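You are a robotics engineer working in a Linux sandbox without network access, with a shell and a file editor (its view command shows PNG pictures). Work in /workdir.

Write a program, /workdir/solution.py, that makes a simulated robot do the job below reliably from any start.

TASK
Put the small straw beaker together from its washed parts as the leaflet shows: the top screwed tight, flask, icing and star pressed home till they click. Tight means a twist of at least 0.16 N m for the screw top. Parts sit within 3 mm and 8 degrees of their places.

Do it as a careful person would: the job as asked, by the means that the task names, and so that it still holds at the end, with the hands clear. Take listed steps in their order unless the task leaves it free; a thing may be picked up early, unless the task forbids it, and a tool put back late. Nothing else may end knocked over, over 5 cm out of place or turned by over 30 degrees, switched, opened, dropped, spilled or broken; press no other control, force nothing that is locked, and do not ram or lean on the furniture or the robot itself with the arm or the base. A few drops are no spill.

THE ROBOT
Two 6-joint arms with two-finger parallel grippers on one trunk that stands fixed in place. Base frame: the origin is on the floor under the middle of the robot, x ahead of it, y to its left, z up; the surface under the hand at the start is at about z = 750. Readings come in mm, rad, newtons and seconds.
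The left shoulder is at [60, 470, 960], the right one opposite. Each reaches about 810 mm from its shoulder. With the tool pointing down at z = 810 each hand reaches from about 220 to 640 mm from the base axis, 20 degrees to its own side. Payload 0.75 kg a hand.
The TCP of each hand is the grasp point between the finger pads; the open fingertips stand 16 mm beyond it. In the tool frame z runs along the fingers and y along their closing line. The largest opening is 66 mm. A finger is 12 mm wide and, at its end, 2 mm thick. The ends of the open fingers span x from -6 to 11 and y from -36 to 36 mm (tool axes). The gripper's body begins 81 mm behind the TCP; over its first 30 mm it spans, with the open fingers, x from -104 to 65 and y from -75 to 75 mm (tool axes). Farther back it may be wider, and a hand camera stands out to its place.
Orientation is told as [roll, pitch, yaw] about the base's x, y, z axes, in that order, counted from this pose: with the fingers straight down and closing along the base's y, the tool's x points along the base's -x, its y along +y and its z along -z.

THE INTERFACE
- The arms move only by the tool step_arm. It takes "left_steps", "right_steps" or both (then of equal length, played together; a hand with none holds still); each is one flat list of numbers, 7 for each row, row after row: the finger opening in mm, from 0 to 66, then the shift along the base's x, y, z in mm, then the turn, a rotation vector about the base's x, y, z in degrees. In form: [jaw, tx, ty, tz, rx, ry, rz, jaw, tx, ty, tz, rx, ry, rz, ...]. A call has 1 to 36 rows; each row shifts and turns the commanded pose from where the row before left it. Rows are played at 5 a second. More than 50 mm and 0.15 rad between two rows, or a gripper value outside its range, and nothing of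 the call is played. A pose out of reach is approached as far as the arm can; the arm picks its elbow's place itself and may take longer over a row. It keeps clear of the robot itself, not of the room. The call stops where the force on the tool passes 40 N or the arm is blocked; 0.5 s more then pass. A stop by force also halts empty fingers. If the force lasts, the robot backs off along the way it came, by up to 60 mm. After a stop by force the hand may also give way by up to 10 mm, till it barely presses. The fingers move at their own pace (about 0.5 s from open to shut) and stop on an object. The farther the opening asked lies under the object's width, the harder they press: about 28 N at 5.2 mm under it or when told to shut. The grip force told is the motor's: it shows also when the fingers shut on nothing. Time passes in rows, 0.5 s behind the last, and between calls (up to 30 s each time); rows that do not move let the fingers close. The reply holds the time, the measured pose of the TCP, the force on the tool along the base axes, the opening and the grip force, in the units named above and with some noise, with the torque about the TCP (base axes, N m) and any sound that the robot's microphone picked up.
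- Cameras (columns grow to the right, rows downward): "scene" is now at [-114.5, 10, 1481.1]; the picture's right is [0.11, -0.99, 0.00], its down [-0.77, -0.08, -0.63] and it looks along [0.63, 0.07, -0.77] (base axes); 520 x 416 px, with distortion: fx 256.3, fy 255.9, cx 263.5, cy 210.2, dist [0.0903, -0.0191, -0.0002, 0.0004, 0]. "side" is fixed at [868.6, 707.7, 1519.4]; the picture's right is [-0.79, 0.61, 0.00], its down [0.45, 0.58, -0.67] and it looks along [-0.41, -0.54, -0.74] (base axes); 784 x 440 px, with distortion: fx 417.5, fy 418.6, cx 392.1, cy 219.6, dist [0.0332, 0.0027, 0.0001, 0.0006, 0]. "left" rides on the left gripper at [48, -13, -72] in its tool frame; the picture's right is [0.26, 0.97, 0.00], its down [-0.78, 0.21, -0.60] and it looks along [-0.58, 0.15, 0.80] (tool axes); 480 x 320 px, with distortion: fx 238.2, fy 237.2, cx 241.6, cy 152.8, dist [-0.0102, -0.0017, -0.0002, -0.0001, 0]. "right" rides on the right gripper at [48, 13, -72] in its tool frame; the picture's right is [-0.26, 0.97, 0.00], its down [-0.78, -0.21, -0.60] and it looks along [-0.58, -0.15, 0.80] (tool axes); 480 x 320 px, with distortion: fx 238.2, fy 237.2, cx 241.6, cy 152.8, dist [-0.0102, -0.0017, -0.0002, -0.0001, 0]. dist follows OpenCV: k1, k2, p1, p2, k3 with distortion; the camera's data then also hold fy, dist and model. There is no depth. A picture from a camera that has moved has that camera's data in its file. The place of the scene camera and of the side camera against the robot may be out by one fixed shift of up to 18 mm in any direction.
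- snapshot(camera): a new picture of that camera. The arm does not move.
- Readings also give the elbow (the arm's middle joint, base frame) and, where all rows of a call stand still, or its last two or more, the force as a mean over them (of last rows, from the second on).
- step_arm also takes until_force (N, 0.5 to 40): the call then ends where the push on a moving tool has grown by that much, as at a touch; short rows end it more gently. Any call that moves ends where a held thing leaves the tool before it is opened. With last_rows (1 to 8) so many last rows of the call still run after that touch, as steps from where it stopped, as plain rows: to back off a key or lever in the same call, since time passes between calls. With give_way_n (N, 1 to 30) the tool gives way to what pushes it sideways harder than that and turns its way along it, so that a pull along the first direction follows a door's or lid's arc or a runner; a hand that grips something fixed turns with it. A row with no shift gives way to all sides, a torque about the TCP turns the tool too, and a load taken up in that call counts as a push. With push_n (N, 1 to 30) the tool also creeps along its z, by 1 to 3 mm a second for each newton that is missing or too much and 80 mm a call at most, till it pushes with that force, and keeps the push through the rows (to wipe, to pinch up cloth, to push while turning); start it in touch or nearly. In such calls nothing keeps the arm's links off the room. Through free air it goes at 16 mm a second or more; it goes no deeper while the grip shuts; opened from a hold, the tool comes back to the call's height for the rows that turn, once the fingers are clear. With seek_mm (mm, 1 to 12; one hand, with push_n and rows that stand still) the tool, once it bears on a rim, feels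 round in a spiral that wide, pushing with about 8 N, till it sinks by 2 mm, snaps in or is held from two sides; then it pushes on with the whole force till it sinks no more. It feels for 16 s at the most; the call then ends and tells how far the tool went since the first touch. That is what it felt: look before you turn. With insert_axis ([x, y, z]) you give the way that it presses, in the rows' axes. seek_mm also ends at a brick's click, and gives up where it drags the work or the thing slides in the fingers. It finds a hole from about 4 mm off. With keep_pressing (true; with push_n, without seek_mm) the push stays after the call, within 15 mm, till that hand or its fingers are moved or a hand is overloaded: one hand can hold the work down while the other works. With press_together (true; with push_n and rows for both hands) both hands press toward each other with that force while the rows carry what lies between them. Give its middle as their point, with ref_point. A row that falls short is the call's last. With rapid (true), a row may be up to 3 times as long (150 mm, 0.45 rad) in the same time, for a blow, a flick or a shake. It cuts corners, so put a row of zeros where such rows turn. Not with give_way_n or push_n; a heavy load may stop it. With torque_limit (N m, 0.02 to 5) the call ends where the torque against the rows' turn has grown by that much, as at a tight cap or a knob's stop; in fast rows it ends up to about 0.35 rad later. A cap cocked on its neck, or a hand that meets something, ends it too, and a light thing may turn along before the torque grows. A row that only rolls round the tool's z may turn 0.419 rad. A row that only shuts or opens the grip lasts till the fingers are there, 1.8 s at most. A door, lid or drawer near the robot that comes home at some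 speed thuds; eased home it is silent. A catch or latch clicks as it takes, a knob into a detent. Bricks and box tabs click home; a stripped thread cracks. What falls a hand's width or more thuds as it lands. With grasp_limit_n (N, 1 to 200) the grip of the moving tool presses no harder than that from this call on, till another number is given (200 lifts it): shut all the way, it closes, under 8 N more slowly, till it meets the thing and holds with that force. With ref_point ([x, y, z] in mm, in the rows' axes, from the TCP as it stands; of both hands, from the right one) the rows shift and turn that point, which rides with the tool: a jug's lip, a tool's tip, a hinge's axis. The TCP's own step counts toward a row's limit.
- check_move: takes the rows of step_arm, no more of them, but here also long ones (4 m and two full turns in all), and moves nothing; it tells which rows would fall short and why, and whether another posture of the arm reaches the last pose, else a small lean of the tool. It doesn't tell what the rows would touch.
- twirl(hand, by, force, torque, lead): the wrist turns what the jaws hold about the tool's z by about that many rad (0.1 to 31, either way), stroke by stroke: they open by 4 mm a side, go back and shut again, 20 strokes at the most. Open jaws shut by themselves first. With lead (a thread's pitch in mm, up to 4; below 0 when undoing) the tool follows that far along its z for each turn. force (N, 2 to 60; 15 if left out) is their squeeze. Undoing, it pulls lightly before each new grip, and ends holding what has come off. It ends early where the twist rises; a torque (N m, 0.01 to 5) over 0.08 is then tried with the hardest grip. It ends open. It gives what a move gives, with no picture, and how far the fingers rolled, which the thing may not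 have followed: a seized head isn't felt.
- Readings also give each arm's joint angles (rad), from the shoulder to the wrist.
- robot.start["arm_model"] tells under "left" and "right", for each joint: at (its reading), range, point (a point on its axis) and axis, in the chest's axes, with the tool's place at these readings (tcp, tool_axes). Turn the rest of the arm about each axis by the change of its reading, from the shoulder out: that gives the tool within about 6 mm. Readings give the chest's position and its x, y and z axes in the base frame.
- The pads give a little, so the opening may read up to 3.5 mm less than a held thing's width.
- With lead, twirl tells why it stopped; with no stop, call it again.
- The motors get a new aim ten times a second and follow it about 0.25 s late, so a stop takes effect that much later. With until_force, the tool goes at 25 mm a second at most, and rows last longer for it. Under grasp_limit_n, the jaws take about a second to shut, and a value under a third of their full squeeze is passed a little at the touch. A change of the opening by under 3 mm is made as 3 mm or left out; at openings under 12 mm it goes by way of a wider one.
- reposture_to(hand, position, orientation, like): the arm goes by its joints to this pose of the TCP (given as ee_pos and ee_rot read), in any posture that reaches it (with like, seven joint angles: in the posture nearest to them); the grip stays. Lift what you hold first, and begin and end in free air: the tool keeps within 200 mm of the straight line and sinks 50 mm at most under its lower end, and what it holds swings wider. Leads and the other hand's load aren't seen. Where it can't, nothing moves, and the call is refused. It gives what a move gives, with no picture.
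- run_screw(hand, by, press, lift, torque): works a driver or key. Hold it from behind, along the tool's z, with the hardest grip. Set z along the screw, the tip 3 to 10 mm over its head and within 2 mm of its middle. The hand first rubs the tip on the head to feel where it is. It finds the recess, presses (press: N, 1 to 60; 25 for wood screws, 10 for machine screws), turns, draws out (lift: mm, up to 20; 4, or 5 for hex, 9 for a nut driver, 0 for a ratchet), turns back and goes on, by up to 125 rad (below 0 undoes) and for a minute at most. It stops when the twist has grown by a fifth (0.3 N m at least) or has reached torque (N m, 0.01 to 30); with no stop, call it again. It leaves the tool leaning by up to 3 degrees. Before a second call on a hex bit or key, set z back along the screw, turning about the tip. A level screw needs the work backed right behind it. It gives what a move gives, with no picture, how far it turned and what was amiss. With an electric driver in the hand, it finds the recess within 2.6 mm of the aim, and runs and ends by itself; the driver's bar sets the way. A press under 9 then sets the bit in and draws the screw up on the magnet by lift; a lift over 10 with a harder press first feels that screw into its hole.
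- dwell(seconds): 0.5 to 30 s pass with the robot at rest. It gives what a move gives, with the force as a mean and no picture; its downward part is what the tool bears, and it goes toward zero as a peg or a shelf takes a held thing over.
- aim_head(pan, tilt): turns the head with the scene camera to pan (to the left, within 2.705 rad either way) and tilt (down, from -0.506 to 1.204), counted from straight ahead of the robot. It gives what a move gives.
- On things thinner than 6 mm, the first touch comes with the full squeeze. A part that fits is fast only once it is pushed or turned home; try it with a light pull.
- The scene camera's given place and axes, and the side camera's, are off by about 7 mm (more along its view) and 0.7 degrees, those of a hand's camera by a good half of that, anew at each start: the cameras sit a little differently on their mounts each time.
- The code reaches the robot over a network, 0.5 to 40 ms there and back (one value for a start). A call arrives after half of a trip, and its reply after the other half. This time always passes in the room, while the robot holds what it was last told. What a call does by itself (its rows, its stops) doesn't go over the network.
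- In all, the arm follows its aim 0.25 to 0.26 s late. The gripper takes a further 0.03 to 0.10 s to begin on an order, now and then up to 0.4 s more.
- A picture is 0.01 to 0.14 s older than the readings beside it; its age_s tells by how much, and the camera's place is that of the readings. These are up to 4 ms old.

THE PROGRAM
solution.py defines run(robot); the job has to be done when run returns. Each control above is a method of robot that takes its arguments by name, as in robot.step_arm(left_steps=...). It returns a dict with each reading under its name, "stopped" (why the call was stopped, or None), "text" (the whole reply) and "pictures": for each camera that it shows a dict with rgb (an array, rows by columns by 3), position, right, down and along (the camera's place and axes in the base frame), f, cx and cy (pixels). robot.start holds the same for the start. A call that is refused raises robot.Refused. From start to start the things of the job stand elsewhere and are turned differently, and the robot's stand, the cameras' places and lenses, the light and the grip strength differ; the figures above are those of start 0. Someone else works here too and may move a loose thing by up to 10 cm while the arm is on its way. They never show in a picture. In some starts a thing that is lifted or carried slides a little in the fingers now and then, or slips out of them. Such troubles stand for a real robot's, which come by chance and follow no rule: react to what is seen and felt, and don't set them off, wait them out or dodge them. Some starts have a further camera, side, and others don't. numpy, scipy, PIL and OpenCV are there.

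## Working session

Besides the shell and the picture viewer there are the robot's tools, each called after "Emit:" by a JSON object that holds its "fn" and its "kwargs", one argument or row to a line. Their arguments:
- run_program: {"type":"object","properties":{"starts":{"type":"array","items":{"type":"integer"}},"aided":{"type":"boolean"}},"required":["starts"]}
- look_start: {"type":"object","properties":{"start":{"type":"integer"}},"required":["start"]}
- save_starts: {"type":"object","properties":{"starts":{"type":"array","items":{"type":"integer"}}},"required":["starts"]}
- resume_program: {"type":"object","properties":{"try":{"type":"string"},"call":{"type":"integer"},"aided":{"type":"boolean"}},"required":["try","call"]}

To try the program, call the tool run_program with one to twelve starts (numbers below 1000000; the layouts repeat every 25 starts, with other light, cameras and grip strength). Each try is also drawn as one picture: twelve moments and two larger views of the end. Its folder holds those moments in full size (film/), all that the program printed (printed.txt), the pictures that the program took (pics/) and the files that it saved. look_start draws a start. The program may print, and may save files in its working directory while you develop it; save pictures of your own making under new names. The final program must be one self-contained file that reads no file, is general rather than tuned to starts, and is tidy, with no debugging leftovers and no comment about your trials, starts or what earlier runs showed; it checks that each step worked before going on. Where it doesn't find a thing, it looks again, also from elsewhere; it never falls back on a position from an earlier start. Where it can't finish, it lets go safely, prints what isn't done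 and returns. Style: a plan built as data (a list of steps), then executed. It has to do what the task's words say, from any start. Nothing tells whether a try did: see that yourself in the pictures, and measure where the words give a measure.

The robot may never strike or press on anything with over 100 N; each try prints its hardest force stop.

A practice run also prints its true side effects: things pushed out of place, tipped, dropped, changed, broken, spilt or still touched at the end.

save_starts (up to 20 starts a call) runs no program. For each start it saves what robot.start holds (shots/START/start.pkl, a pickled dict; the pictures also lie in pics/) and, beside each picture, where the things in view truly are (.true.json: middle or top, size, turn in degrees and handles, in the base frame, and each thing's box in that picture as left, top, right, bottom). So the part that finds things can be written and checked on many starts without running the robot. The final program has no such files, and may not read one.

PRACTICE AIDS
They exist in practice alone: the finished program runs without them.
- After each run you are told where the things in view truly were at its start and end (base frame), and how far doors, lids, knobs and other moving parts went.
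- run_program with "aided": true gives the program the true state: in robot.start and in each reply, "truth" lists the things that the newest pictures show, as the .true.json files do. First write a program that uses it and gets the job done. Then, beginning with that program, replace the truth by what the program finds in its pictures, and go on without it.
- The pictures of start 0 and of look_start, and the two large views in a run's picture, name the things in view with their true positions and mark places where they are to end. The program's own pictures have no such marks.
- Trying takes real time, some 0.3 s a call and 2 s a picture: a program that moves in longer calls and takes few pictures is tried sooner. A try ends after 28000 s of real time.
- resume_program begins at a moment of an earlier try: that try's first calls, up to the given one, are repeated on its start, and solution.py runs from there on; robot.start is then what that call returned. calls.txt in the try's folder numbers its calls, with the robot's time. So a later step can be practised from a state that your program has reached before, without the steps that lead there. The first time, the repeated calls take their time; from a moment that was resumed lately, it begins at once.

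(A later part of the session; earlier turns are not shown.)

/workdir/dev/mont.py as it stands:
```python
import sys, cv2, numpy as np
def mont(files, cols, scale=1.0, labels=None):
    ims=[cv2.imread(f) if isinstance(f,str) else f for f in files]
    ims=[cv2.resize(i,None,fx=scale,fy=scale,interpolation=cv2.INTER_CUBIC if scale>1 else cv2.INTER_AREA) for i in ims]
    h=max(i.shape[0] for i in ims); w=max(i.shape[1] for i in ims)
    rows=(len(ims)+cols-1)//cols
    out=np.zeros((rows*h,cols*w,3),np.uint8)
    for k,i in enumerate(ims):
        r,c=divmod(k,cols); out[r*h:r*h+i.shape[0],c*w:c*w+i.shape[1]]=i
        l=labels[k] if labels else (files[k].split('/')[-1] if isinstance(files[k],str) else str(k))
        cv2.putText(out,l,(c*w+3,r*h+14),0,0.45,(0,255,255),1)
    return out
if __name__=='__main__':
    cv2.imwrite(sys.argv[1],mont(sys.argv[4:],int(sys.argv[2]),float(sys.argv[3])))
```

View /workdir/view/a.png

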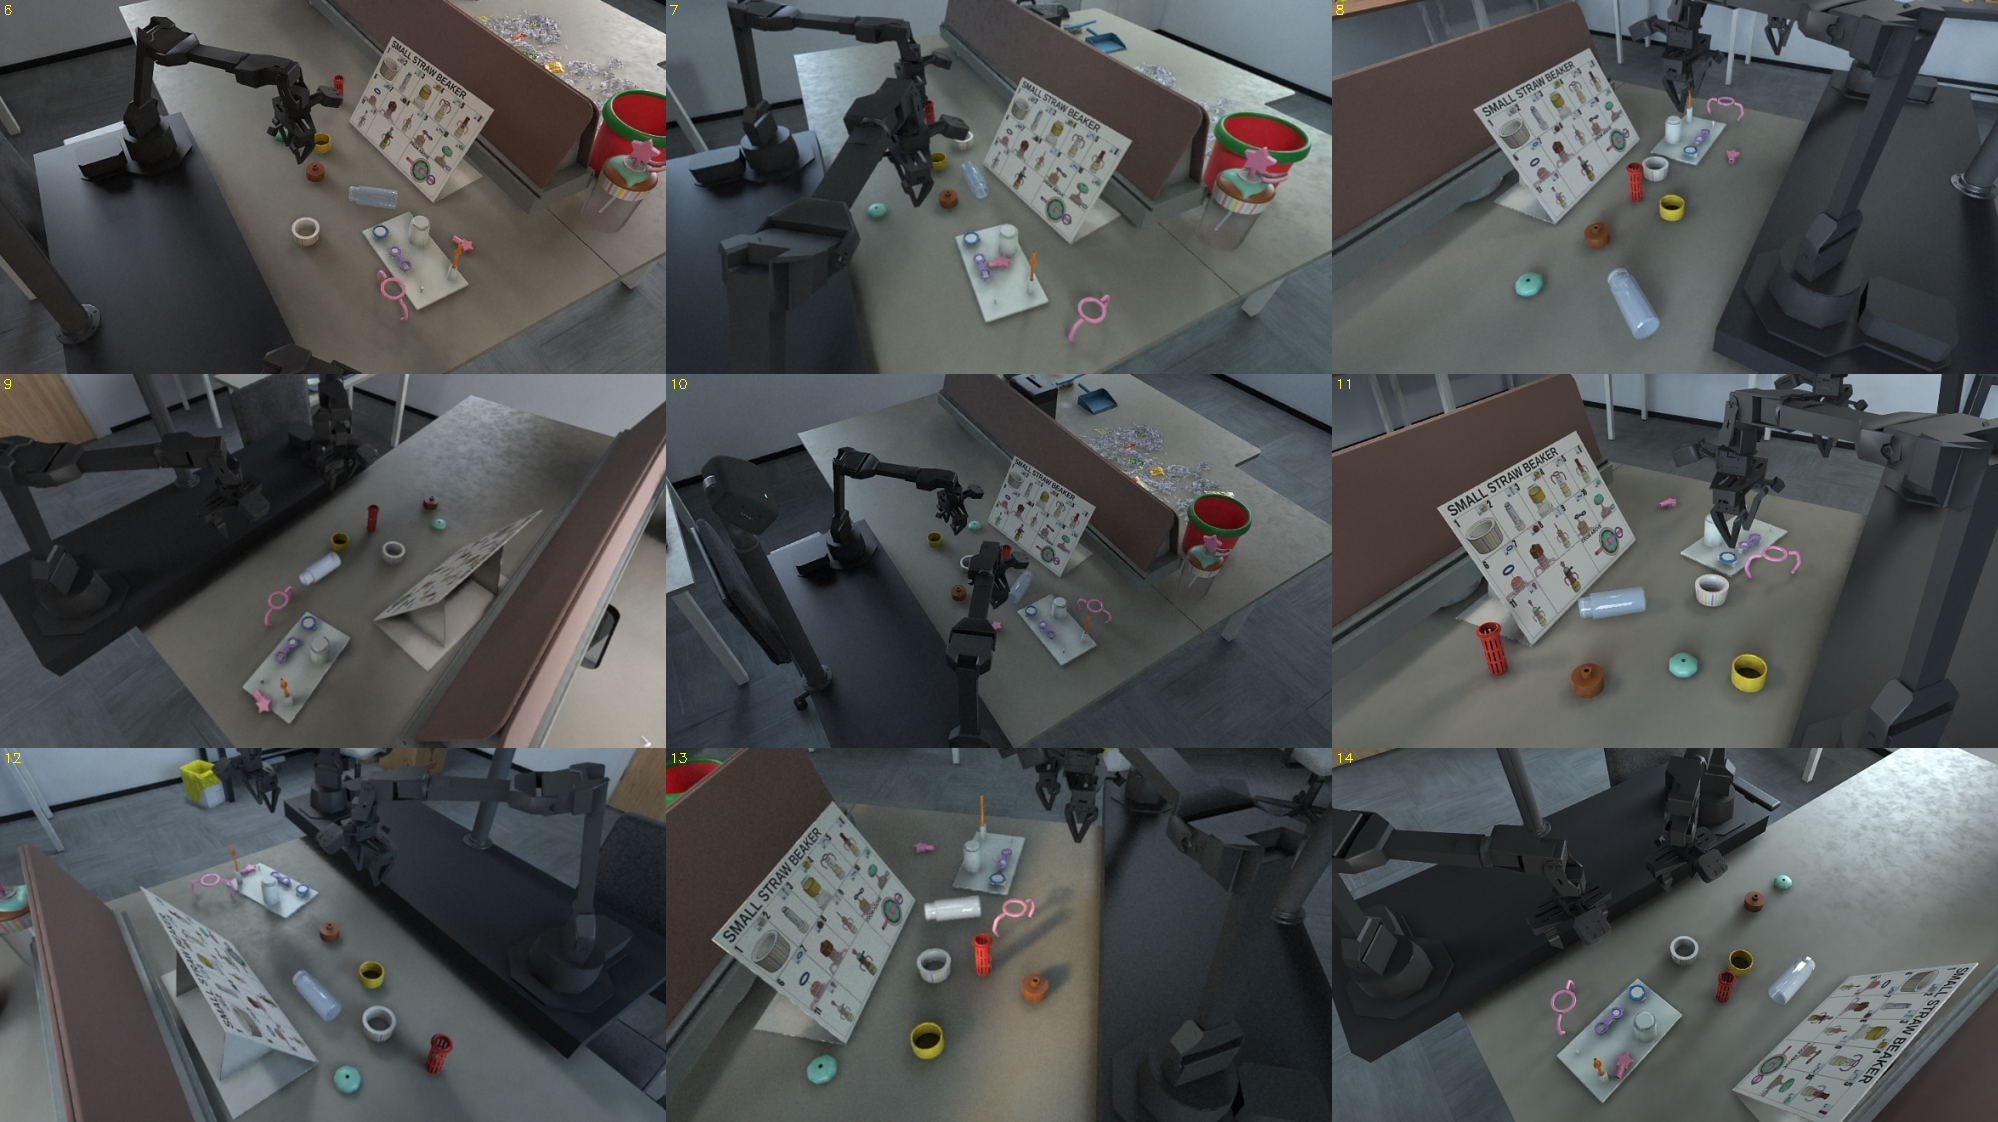

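View /workdir/view/b.png

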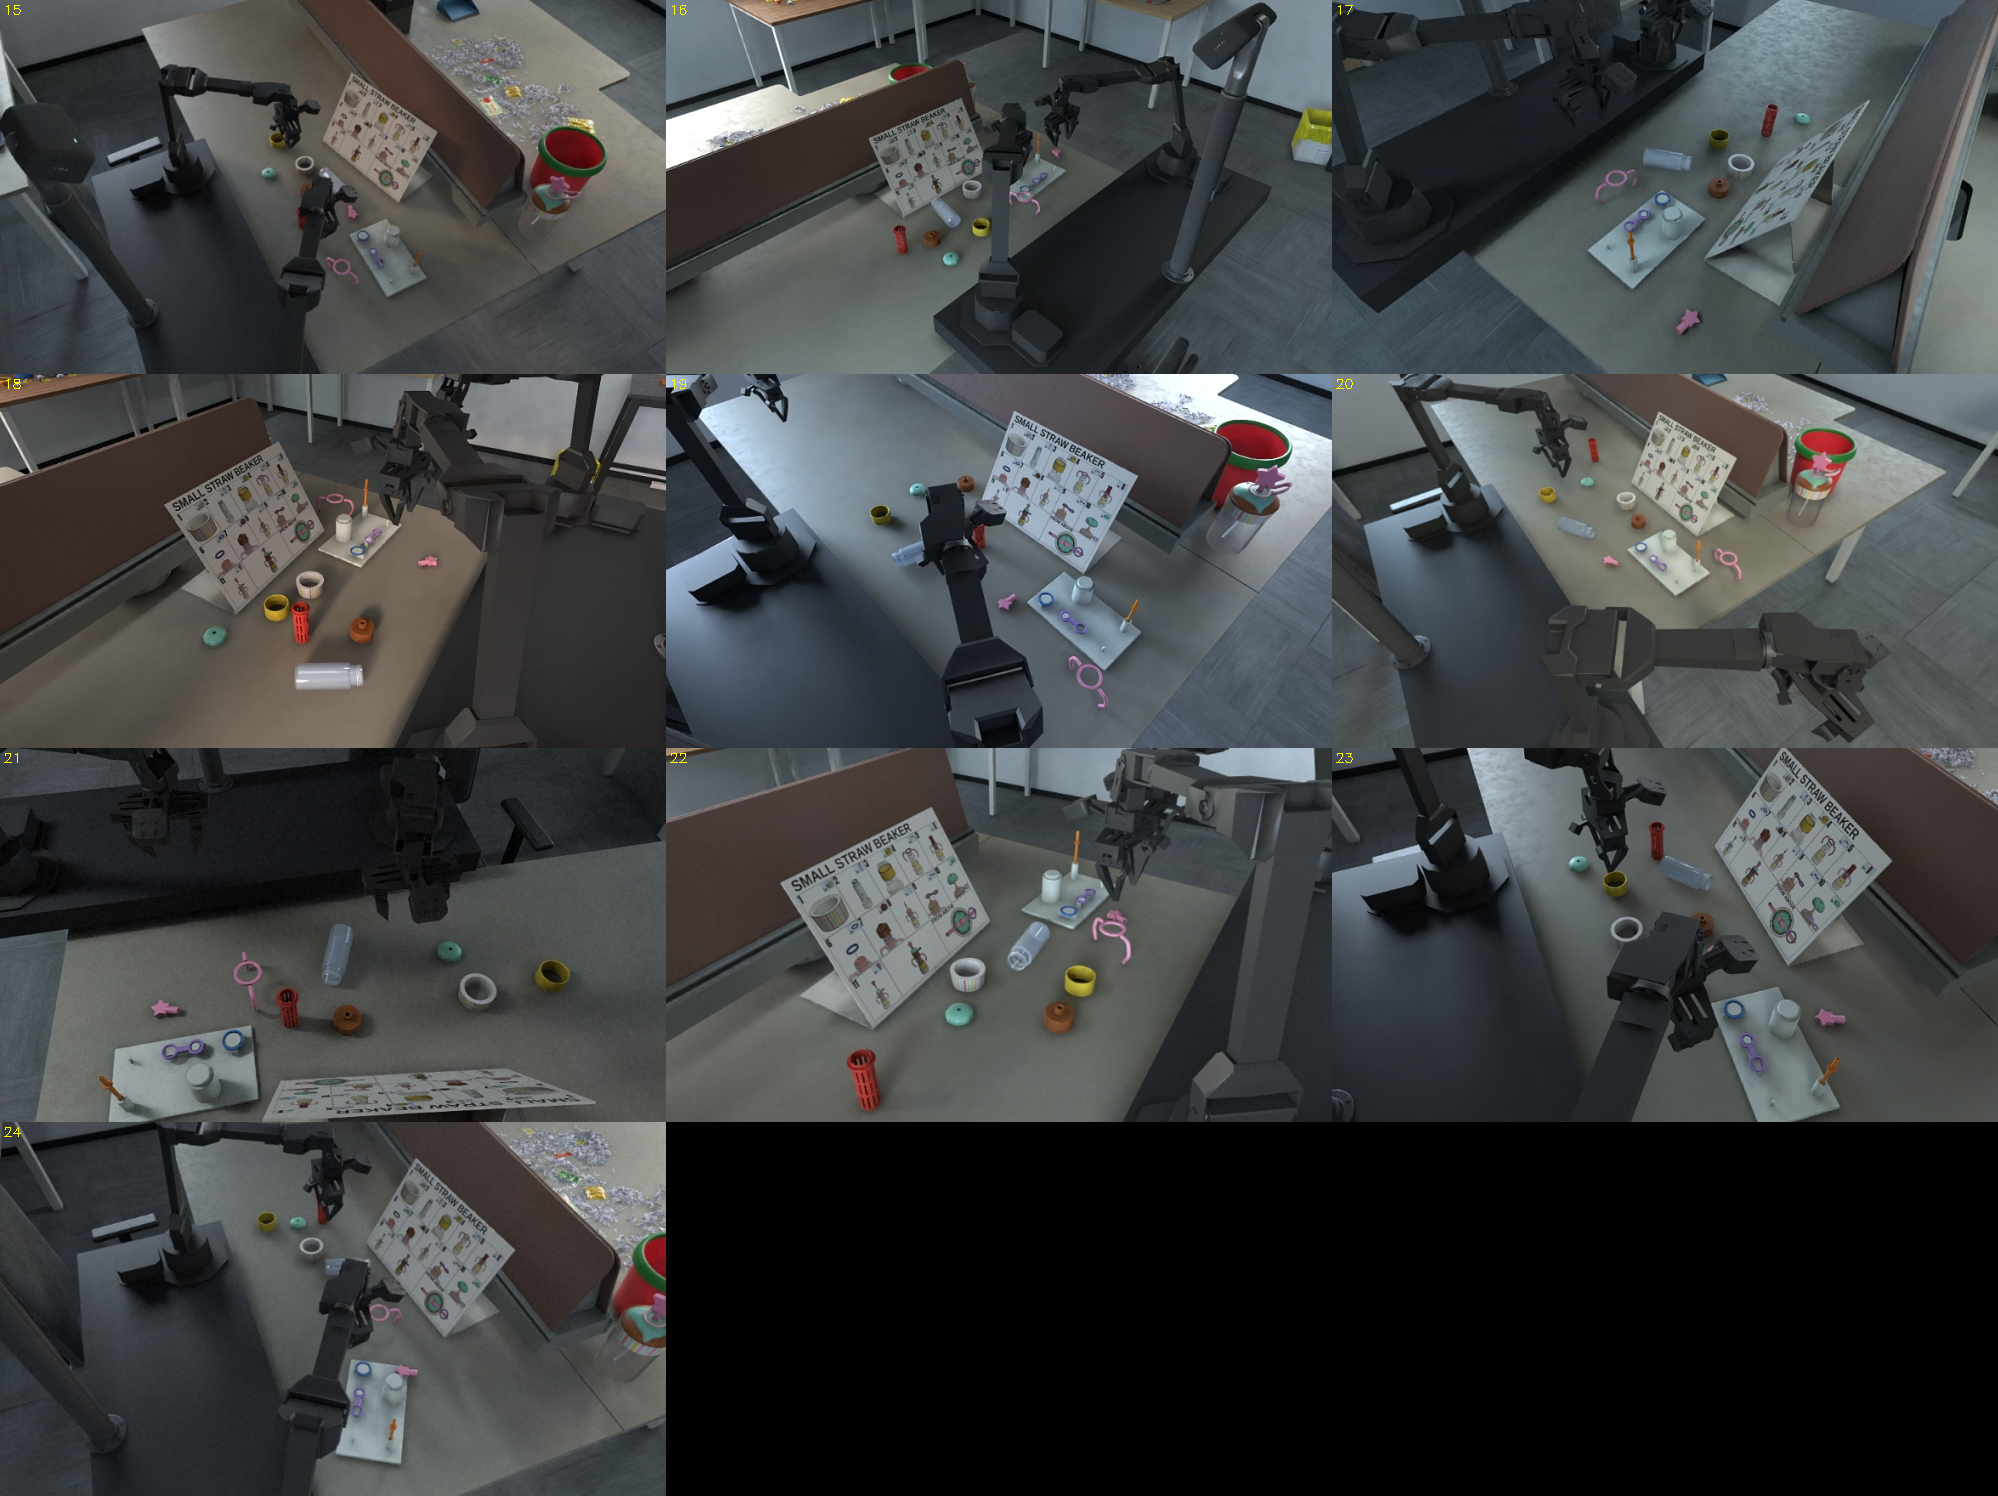

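```bash
cd /workdir; cat > dev/lib0.py <<'E'
import numpy as np, pickle
from scipy.spatial.transform import Rotation as Rot
R0=np.diag([-1.,1,-1])
def rpy2R(r): return Rot.from_euler('xyz',r).as_matrix()@R0
def unit(v): v=np.asarray(v,float); return v/np.linalg.norm(v)
CAM={'left':(np.array([48,-13,-72.]),np.array([[.26,.97,0],[-.78,.21,-.6],[-.58,.15,.8]]).T),
     'right':(np.array([48,13,-72.]),np.array([[-.26,.97,0],[-.78,-.21,-.6],[-.58,-.15,.8]]).T)}
class X:
    def __init__(s,robot):
        s.r=robot; s.o=robot.start; s.log=[]; s.jaw={'left':66,'right':66}
    def pose(s,h): return np.array(s.o[h+'_ee_pos']),rpy2R(s.o[h+'_ee_rot'])
    def rec(s,o,tag=''):
        s.o=o; s.log.append((tag,o)); return o
    def rows(s,h,p,R,jaw=None,v=40,w=0.13):
        p0,Ra=s.pose(h)
        if jaw is not None: s.jaw[h]=jaw
        rv=Rot.from_matrix(R@Ra.T).as_rotvec(); d=np.array(p)-p0
        n=int(max(1,np.ceil(np.linalg.norm(d)/v),np.ceil(np.linalg.norm(rv)/w)))
        return [[s.jaw[h],*(d/n),*np.degrees(rv/n)]]*n
    def go(s,h,p,R,jaw=None,v=40,**k):
        rows=s.rows(h,p,R,jaw,v)
        for i in range(0,len(rows),36):
            o=s.rec(s.r.step_arm(**{h+'_steps':[float(x) for r in rows[i:i+36] for x in r]},**k),'go')
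        a,b=s.pose(h)
        print('go',h,np.round(p),'err',np.round(a-p,1),np.round(np.degrees(Rot.from_matrix(b@R.T).as_rotvec()),1),o['stopped'],o[h+'_ft_force'],list(o['pictures']))
        return o
    def snap(s,c,tag=''):
        o=s.r.snapshot(camera=c); s.log.append((tag,o)); return o
    def save(s): pickle.dump(s.log,open('log.pkl','wb'))
def look_R(h,along,up):
    z=unit(along); x=unit(np.cross(-np.array(up,float),z)); y=np.cross(z,x)
    U,_,V=np.linalg.svd(CAM[h][1]); C=U@V
    return np.array([x,y,z]).T@C.T
E
cat dev/lib0.py - > solution.py <<'E'
def run(robot):
    x=X(robot)
    L=[t for t in robot.start['truth'] if t['name']=='leaflet'][0]
    print(robot.start['truth'])
    c=np.array(L['centre'])
    n=unit([-0.88,0,0.47]); up=unit([0.47,0,0.88]); 
    c=c+np.array([-30,0,0])
    R=look_R('left',-n,-up)
    for d,dy,du in [(290,0,0),(175,130,60),(175,0,60),(175,-130,60),(175,-130,-20),(175,0,-20),(175,130,-20),(175,130,-70),(175,0,-70),(175,-130,-70)]:
        cp=c+n*d+np.array([0,dy,0])+up*du
        p=cp-R@CAM['left'][0]
        o=x.go('left',p,R)
        if d>200: print(o['text'])
        o=x.snap('left')
        if d>200: print(o['text'],o.keys())
    x.save()
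E
```

```text
(no output)
```

Emit:
{"fn": "run_program", "kwargs": {
  "starts": [1],
  "aided": true
}}

```text
start 1: the program ran to its end; ended at 14 s after 20 calls; force stops 0; side effects: none; picture: runs/003_start1/film.png
truly, at the start (base frame, mm): striped boot middle [474.0, 183.0, 767.0], turned -105.0 degrees; grip band middle [501.0, 455.0, 766.0], turned 44.0 degrees; handle collar middle [522.0, -237.0, 786.0], turned 84.0 degrees; fruit sieve middle [603.0, 363.0, 801.0], turned -22.0 degrees; seal ring middle [518.0, 33.0, 774.0], turned -91.0 degrees; straw middle [599.0, -159.0, 828.0], turned -91.0 degrees; carrying loop middle [516.0, -61.0, 774.0], turned -91.0 degrees; small flask middle [677.0, 631.0, 776.0], turned 65.0 degrees; screw top middle [408.0, 279.0, 770.0], turned -79.0 degrees; icing dome middle [385.0, 662.0, 759.0], turned 74.0 degrees; small star cap middle [345.0, 183.0, 757.0], turned -56.0 degrees; drying board middle [556.0, -63.0, 791.0], turned -91.0 degrees; leaflet middle [760.0, 265.0, 883.0], turned -91.0 degrees
truly, at the end (base frame, mm): striped boot middle [474.0, 183.0, 767.0], turned -105.0 degrees; grip band middle [501.0, 455.0, 766.0], turned 44.0 degrees; handle collar middle [522.0, -237.0, 786.0], turned 84.0 degrees; fruit sieve middle [589.0, 304.0, 768.0], turned -11.0 degrees; seal ring middle [518.0, 33.0, 774.0], turned -91.0 degrees; straw middle [599.0, -159.0, 828.0], turned -91.0 degrees; carrying loop middle [516.0, -61.0, 774.0], turned -91.0 degrees; small flask middle [677.0, 631.0, 776.0], turned 65.0 degrees; screw top middle [408.0, 279.0, 770.0], turned -79.0 degrees; icing dome middle [385.0, 662.0, 759.0], turned 74.0 degrees; small star cap middle [345.0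, 183.0, 757.0], turned -56.0 degrees; leaflet middle [760.0, 265.0, 883.0], turned -91.0 degrees; drying board middle [556.0, -63.0, 791.0], turned -91.0 degrees
w': 65.0, 'tilt': 90, 'foot_top_z': [750.0, 802.0]}, {'name': 'screw top', 'centre': [408.0, 279.0, 770.0], 'size': [55.0, 55.0, 40.0], 'yaw': -79.0, 'tilt': 0, 'foot_top_z': [750.0, 789.0]}, {'name': 'icing dome', 'centre': [385.0, 662.0, 759.0], 'size': [52.0, 52.0, 18.0], 'yaw': 74.0, 'tilt': 0, 'foot_top_z': [750.0, 767.0]}, {'name': 'small star cap', 'centre': [345.0, 183.0, 757.0], 'size': [40.0, 15.0, 58.0], 'yaw': -56.0, 'tilt': 93, 'foot_top_z': [748.0, 767.0]}, {'name': 'drying board', 'centre': [556.0, -63.0, 791.0], 'size': [260.0, 150.0, 82.0], 'yaw': -91.0, 'tilt': 0, 'foot_top_z': [750.0, 832.0]}, {'name': 'leaflet', 'centre': [760.0, 265.0, 883.0], 'size': [420.0, 193.0, 265.0], 'yaw': -91.0, 'tilt': 0, 'foot_top_z': [750.0, 1015.0]}]
go left [550. 265. 976.] err [-4.1 -0.6 -4.6] [-0.5  1.2 -0. ] None [-2.7, 1.4, -0.6] []
t: 1.8
left_ee_pos: [545.7, 264.8, 971.0]
left_ee_rot: [0.108, -0.405, -0.281]
left_ft_force: [-2.7, 1.4, -0.6]
left_wrist_torque: [-0.04, 0.06, 0.04]
left_width: 66.0
left_gripper_force: 0.1
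left_joint angles: [0.468, 0.356, 0.0, 1.438, -0.216, 0.977, 0.295]
left_elbow: [202.9, 397.9, 1220.1]
right_ee_pos: [342.5, -81.5, 1039.2]
right_ee_rot: [-0.017, 0.014, 0.005]
right_ft_force: [-0.2, -0.2, -0.1]
right_wrist_torque: [0.01, -0.05, -0.01]
right_width: 66.0
right_gripper_force: 0.1
right_joint angles: [0.942, 0.463, 0.0, 0.984, 0.002, 1.717, 0.935]
right_elbow: [170.0, -319.0, 1202.0]
left joints allow a turn about the tool's z of: [3.316, -2.793]
chest position: [-0.1, -0.1, 959.9]
chest axes: [[1.0, 0.0, 0.0], [0.0, 1.0, 0.0], [0.0, 0.0, 1.0]]
head pan, tilt: [0.337, 0.745]
taken dict_keys(['stopped', 'text', 'taken', 'truth', 'pictures'])
go left [680. 395. 974.] err [ 1.6 -0.6  1.3] [-0.1 -0.2 -0.1] None [-5.5, 1.0, -0.6] []
go left [680. 265. 974.] err [ 1.3 -0.3 -1.3] [ 0.1 -0.3 -0.8] None [-3.6, 2.2, -0.5] []
go left [680. 135. 974.] err [  1.5 130.   -0.4] [ 0.2 -0.4 -0.6] None [-4.3, 1.4, 0.4] []
go left [642. 135. 904.] err [ 2.3 24.1 -2.6] [ 0.7  0.6 -0.4] None [4.1, -2.1, 0.3] []
go left [642. 265. 904.] err [ 1.3 -1.   1.7] [-0.4  0.2  1.1] None [5.4, -2.0, 0.3] []
go left [642. 395. 904.] err [2.3 1.4 2. ] [-0.7  0.  -0.4] None [4.2, -0.9, -0.8] []
go left [618. 395. 860.] err [ 1.6  2.8 14.2] [-0.2 -1.7  0.3] None [3.3, 0.5, 2.8] []
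go left [618. 265. 860.] err [-6.5 -2.9  0.4] [ 0.3  0.6 -0.9] None [-4.1, 1.9, -0.2] []
go left [618. 135. 860.] err [ 2.   1.9 -4.6] [ 0.3  0.3 -0.2] None [-4.3, 2.8, 1.0] []
```

```bash
cd /workdir; ls runs/003_start1 runs/003_start1/*/; cat runs/003_start1/calls.txt | cut -c1-250; python3 - <<'E'
import pickle
L=pickle.load(open('runs/003_start1/log.pkl','rb'))
print(L[6][1]['text'])
import sys; sys.path.insert(0,'dev')
from mont import *
import glob
f=sorted(glob.glob('runs/003_start1/pics/*left.png'))[1:]
cv2.imwrite('view/a.png',mont(f[:6],2,2))
E
```

```text
runs/003_start1:
calls.txt
film
film.png
log.pkl
pics
printed.txt
solution.py

runs/003_start1/film/:
00_0s.png
01_0s.png
02_5s.png
03_5s.png
04_5s.png
05_5s.png
06_11s.png
07_11s.png
08_11s.png
09_11s.png
10_14s.png
11_14s.png

runs/003_start1/pics/:
000_left.json
000_left.png
000_right.json
000_right.png
000_scene.json
000_scene.png
000_side.json
000_side.png
002_left.json
002_left.png
004_left.json
004_left.png
006_left.json
006_left.png
009_left.json
009_left.png
011_left.json
011_left.png
013_left.json
013_left.png
015_left.json
015_left.png
018_left.json
018_left.png
020_left.json
020_left.png
022_left.json
022_left.png
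1 1.8 s step_arm
2 1.8 s snapshot
3 3.3 s step_arm
4 3.3 s snapshot
5 4.7 s step_arm
6 4.7 s snapshot
7 5.5 s step_arm
8 5.5 s snapshot
9 7.3 s step_arm
10 7.3 s snapshot
11 8.5 s step_arm
12 8.5 s snapshot
13 9.8 s step_arm
14 9.8 s snapshot
15 11.0 s step_arm
16 11.0 s snapshot
17 12.3 s step_arm
18 12.3 s snapshot
19 13.7 s step_arm
20 13.7 s snapshot
t: 5.5
left_ee_pos: [681.0, 265.4, 974.0]
left_ee_rot: [0.129, -0.428, -0.3]
left_ft_force: [-4.3, 1.4, 0.4]
left_wrist_torque: [-0.01, -0.01, -0.03]
left_width: 66.0
left_gripper_force: 0.0
left_joint angles: [0.365, 0.993, 0.0, 0.307, -0.157, 1.424, 0.082]
left_elbow: [325.0, 368.9, 1074.0]
left hand out of reach, approached as far as the arm can: row 1 (row 1: the arm is stretched; short by 31.0 mm and 0.0 rad)
right_ee_pos: [342.5, -81.5, 1039.2]
right_ee_rot: [-0.017, 0.015, 0.005]
right_ft_force: [-0.2, 0.2, 0.1]
right_wrist_torque: [-0.02, -0.02, 0.02]
right_width: 66.0
right_gripper_force: 0.1
right_joint angles: [0.941, 0.463, 0.0, 0.984, 0.002, 1.719, 0.935]
right_elbow: [170.0, -319.0, 1202.0]
left joints allow a turn about the tool's z of: [3.142, -2.967]
chest position: [-0.1, -0.1, 959.9]
chest axes: [[1.0, 0.0, 0.0], [0.0, 1.0, 0.0], [0.0, 0.0, 1.0]]
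head pan, tilt: [0.337, 0.745]
```

View /workdir/view/a.png

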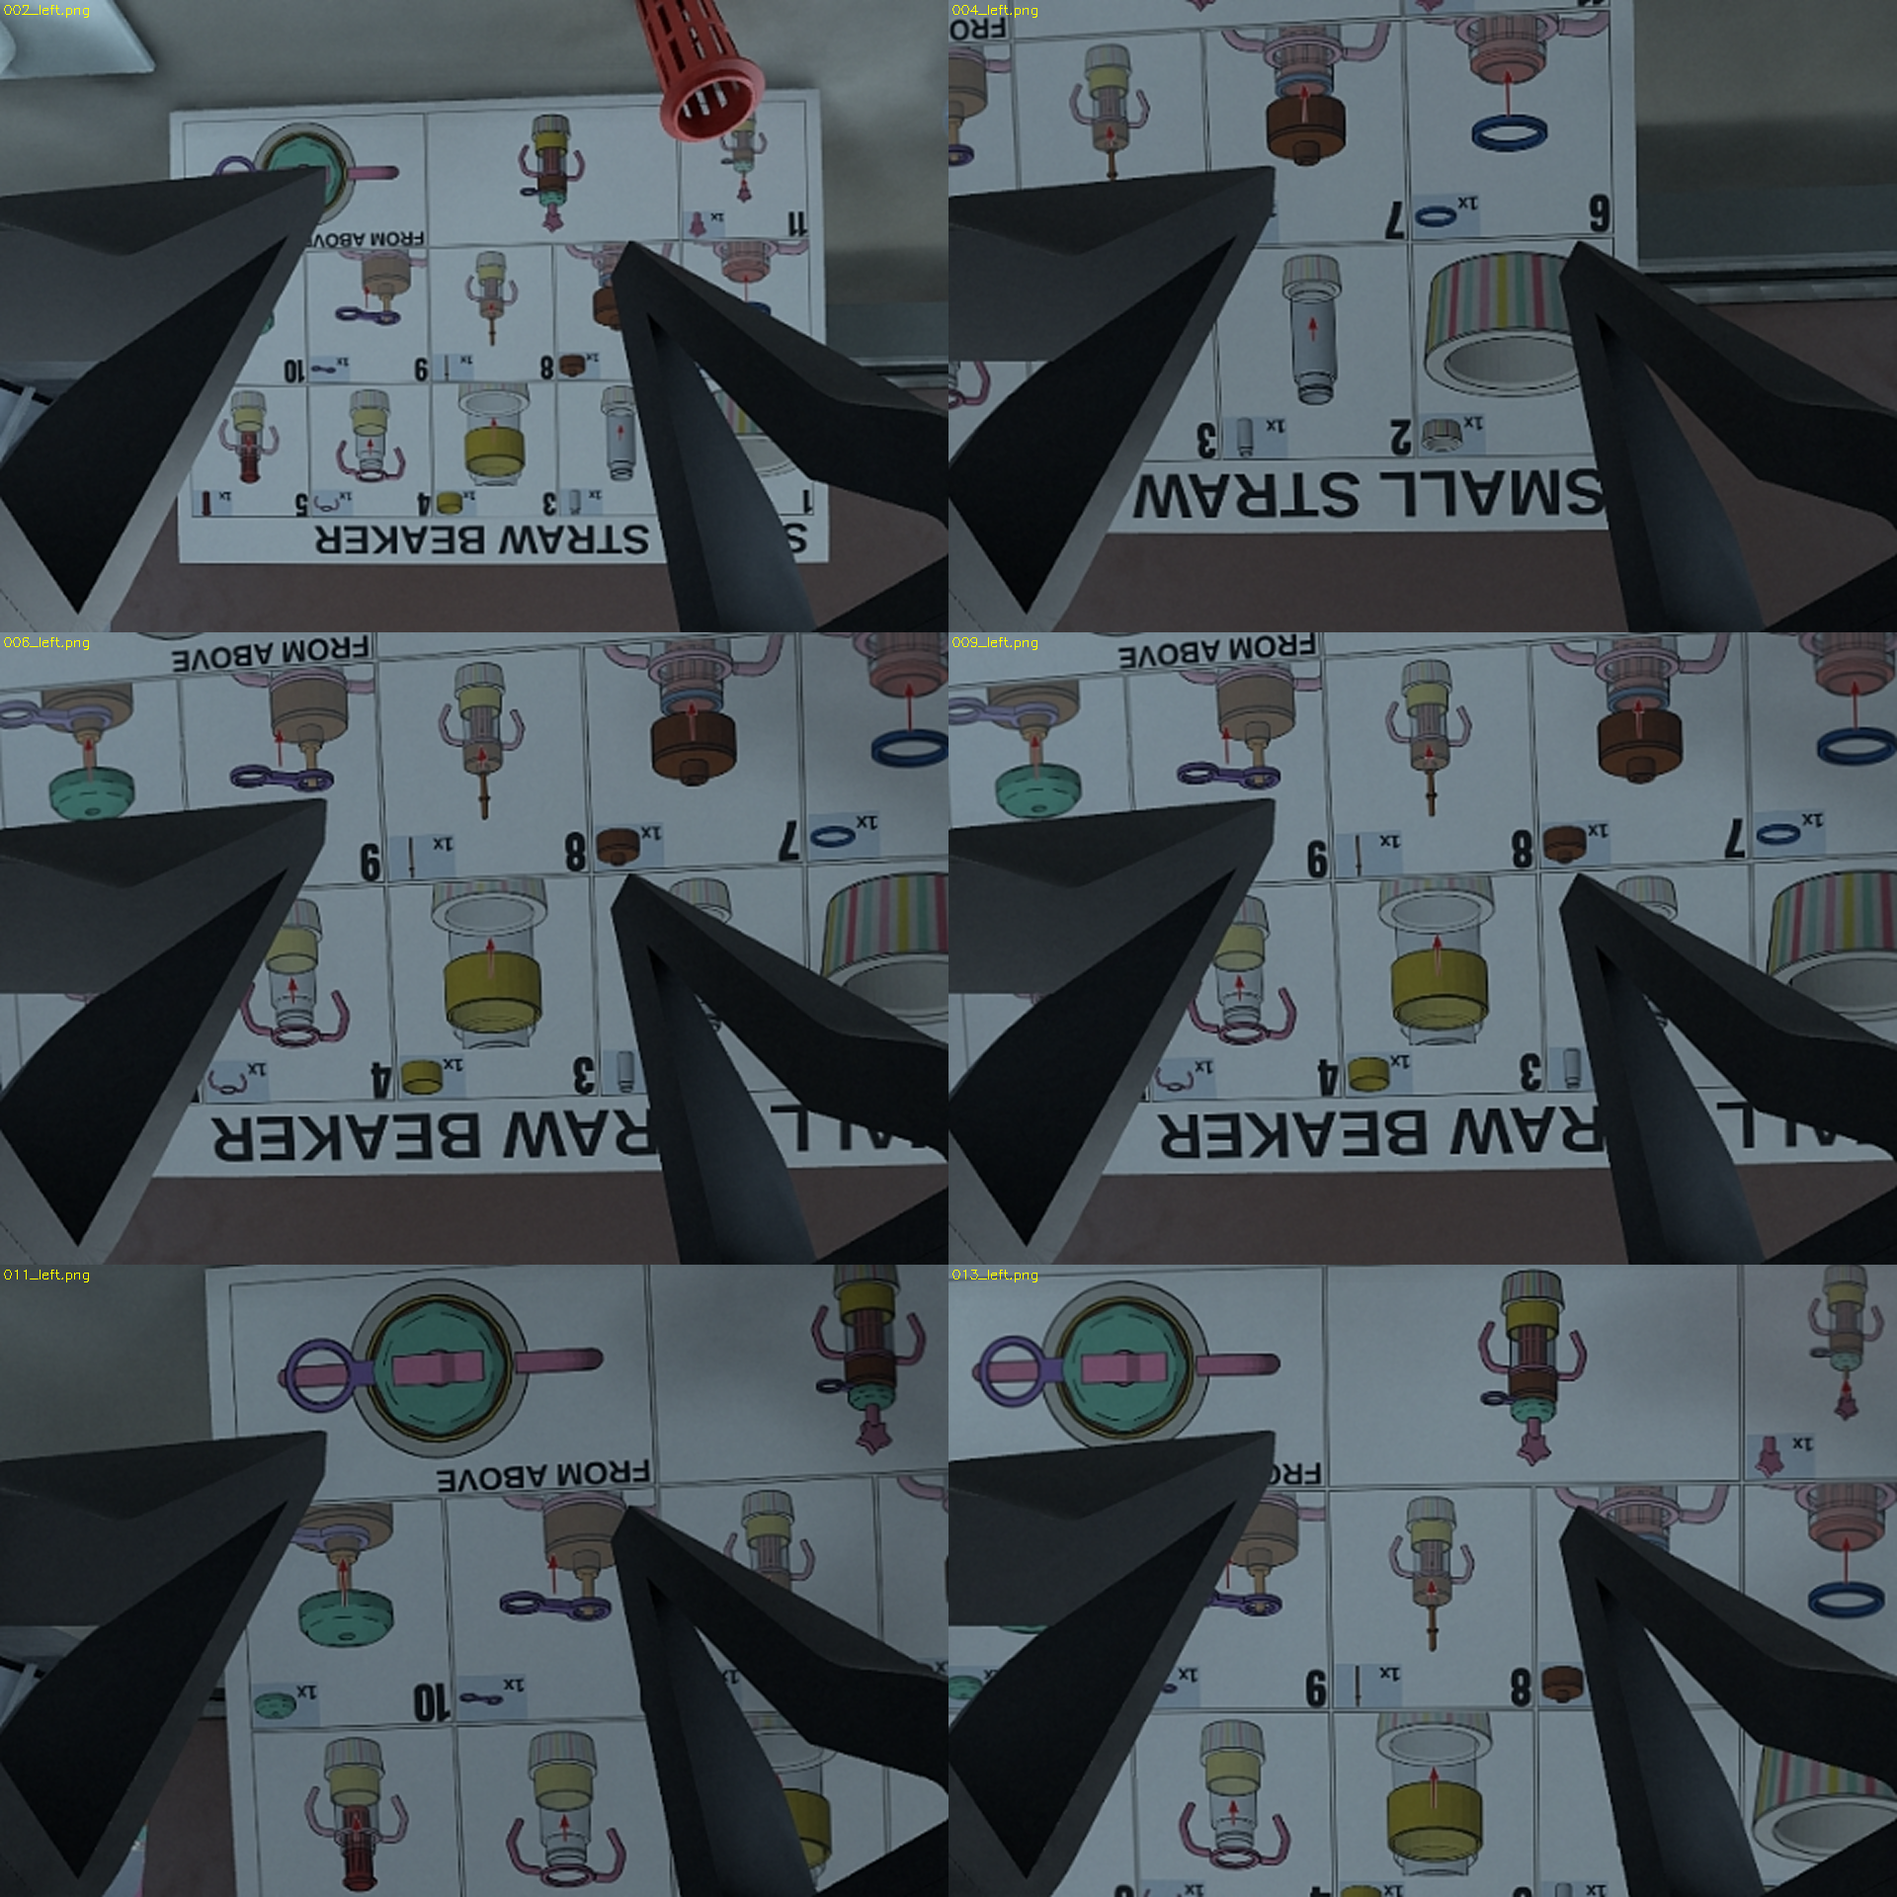

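```bash
cd /workdir; python3 - <<'E'
import sys; sys.path.insert(0,'dev')
from mont import *
import glob
def L(n):
    i=cv2.imread(f'runs/003_start1/pics/{n:03d}_left.png')[::-1,::-1].astype(np.float32)
    return np.clip(i*1.9,0,255).astype(np.uint8)
cv2.imwrite('view/a.png',mont([L(n) for n in (15,18,20,22)],2,2))
E
```

```text
(no output)
```

View /workdir/view/a.png

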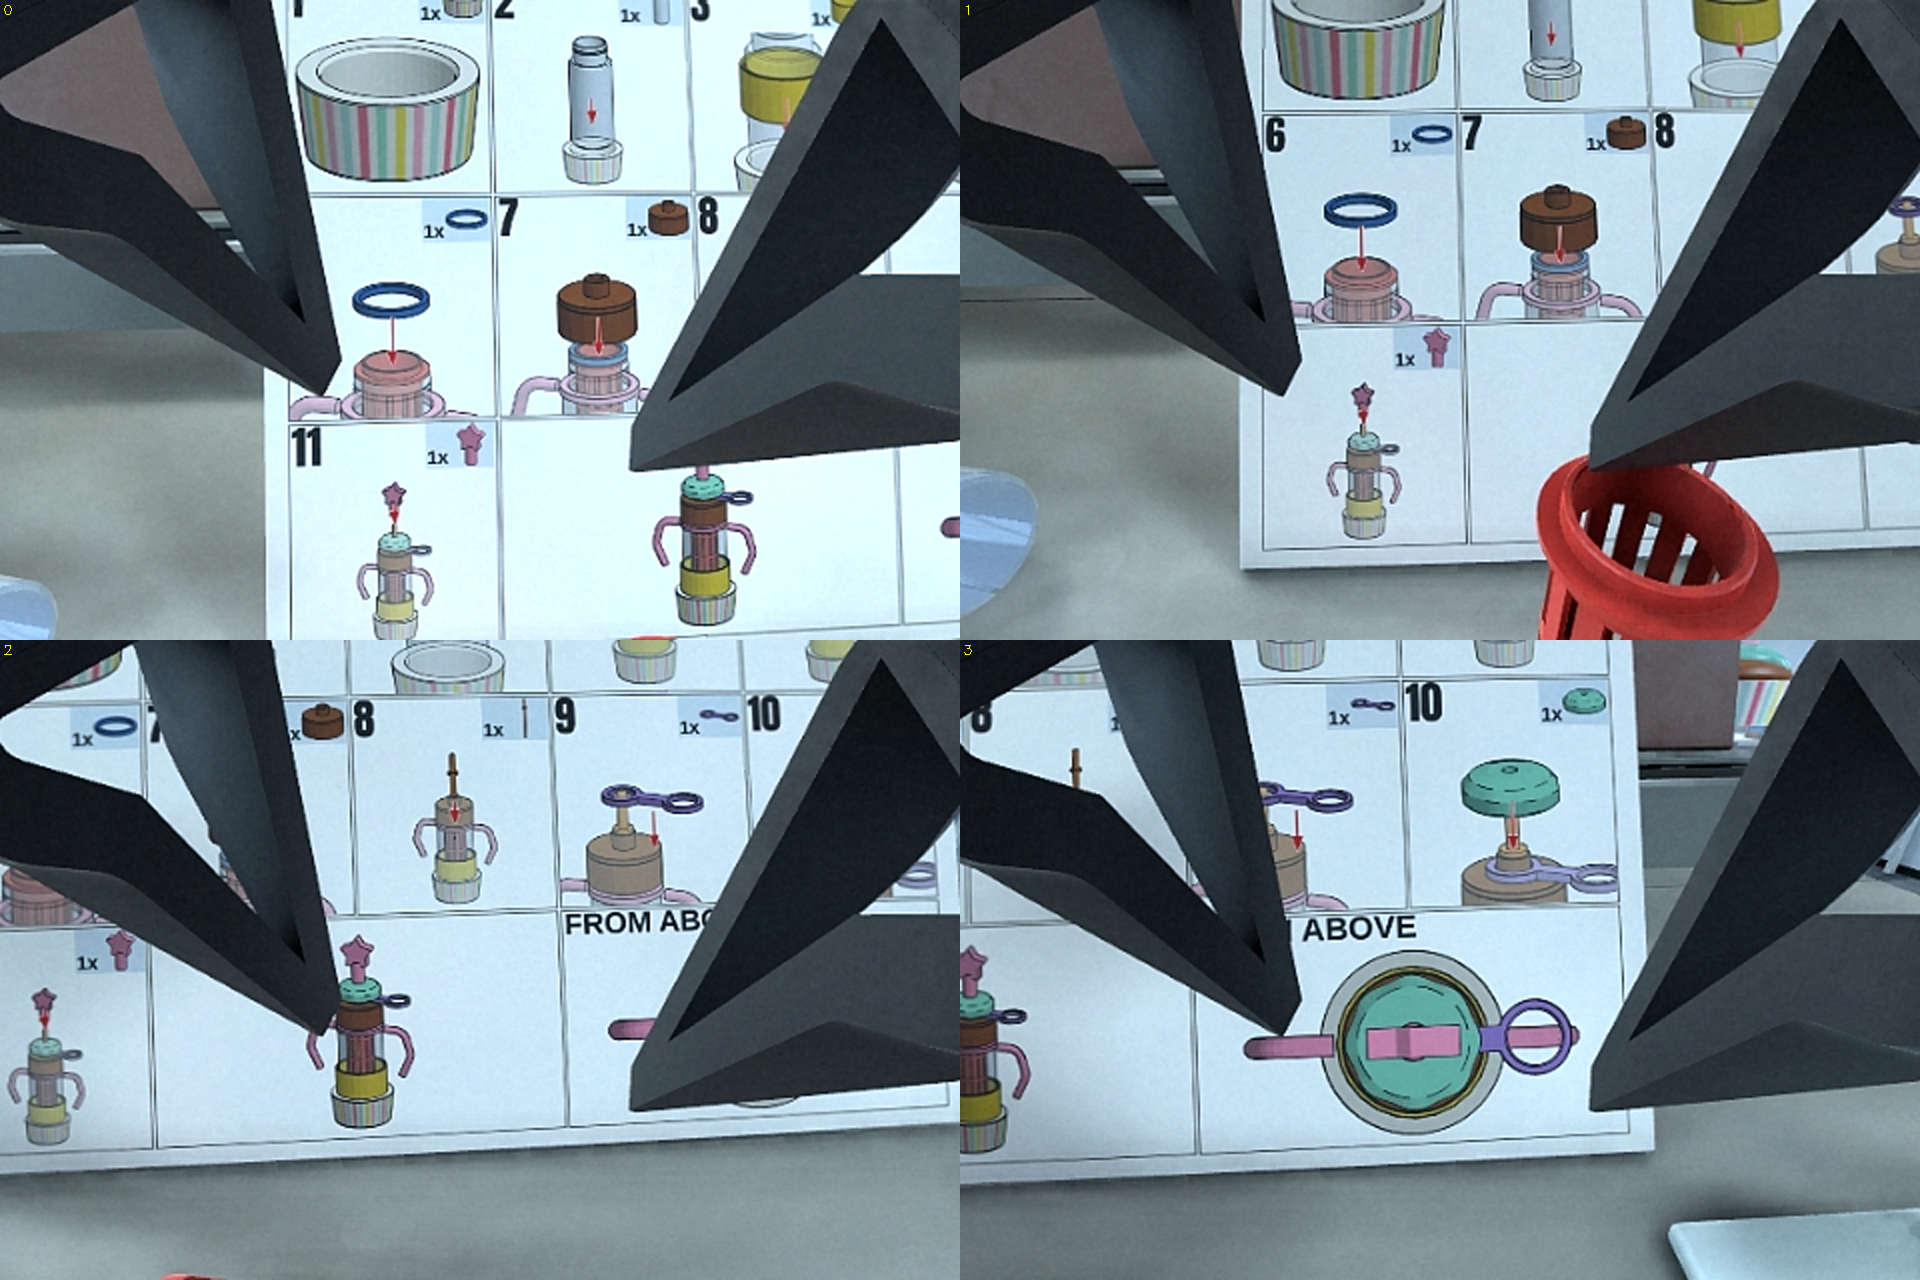

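Emit:
{"fn": "look_start", "kwargs": {
  "start": 3
}}

```text
t: 0.0
left_ee_pos: [328.4, 132.1, 1034.7]
left_ee_rot: [0.017, 0.012, -0.003]
left_ft_force: [-0.3, 0.5, 0.6]
left_wrist_torque: [0.02, -0.03, -0.02]
left_width: 66.0
left_gripper_force: 0.0
left_joint angles: [0.901, 0.264, 0.0, 1.307, 0.0, 1.593, 0.897]
left_elbow: [144.0, 364.0, 1234.2]
right_ee_pos: [317.1, -157.2, 1055.3]
right_ee_rot: [-0.017, 0.014, 0.003]
right_ft_force: [-0.6, 0.0, -0.3]
right_wrist_torque: [0.02, 0.01, 0.02]
right_width: 66.0
right_gripper_force: 0.1
right_joint angles: [0.883, 0.169, 0.0, 1.37, 0.0, 1.625, 0.878]
right_elbow: [129.0, -385.1, 1245.9]
chest position: [-0.0, 0.1, 960.0]
chest axes: [[1.0, 0.0, 0.0], [0.0, 1.0, 0.0], [0.0, 0.0, 1.0]]
head pan, tilt: [0.009, 1.066]
pictures: runs/004_start3/pics/000_scene.png, runs/004_start3/pics/000_right.png, runs/004_start3/pics/000_left.png, runs/004_start3/pics/000_side.png
```

```bash
cd /workdir; python3 - <<'E'
import pickle
L=pickle.load(open('runs/003_start1/log.pkl','rb'))
for tag,o in L[12:]:
    print(tag,[(t['name'][:8],t['centre'],t['tilt']) for t in o['truth'] if 'sieve' in t['name']], len(o['truth']))
print(L[0][1].keys()); print(L[1][1]['pictures']['left'].keys(), L[1][1]['taken'], L[1][1]['truth'][0])
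E
ls runs; ls -la pics
```

```text
go [('fruit si', [603.0, 363.0, 801.0], 0)] 13
 [('fruit si', [603.0, 363.0, 801.0], 0)] 13
go [('fruit si', [602.0, 363.0, 801.0], 1)] 13
 [('fruit si', [602.0, 363.0, 801.0], 1)] 13
go [('fruit si', [589.0, 304.0, 768.0], 87)] 13
 [('fruit si', [589.0, 304.0, 768.0], 87)] 13
go [('fruit si', [589.0, 304.0, 768.0], 87)] 13
 [('fruit si', [589.0, 304.0, 768.0], 87)] 13
dict_keys(['stopped', 'text', 't', 'left_ee_pos', 'left_ee_rot', 'left_ft_force', 'left_wrist_torque', 'left_width', 'left_gripper_force', 'left_joint angles', 'left_elbow', 'right_ee_pos', 'right_ee_rot', 'right_ft_force', 'right_wrist_torque', 'right_width', 'right_gripper_force', 'right_joint angles', 'right_elbow', "left joints allow a turn about the tool's z of", 'chest position', 'chest axes', 'head pan, tilt', 'truth', 'pictures'])
dict_keys(['position', 'right', 'down', 'along', 'f', 'cx', 'cy', 'fy', 'dist', 'model', 'age_s', 'rgb'])  {'name': 'striped boot', 'centre': [474.0, 183.0, 767.0], 'size': [72.0, 72.0, 35.0], 'yaw': -105.0, 'tilt': 0, 'foot_top_z': [750.0, 785.0]}
003_start1
004_start3
total 8
drwxr-xr-x 2 agent agent 4096 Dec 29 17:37 .
drwxr-xr-x 8 agent agent 4096 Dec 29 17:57 ..
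```

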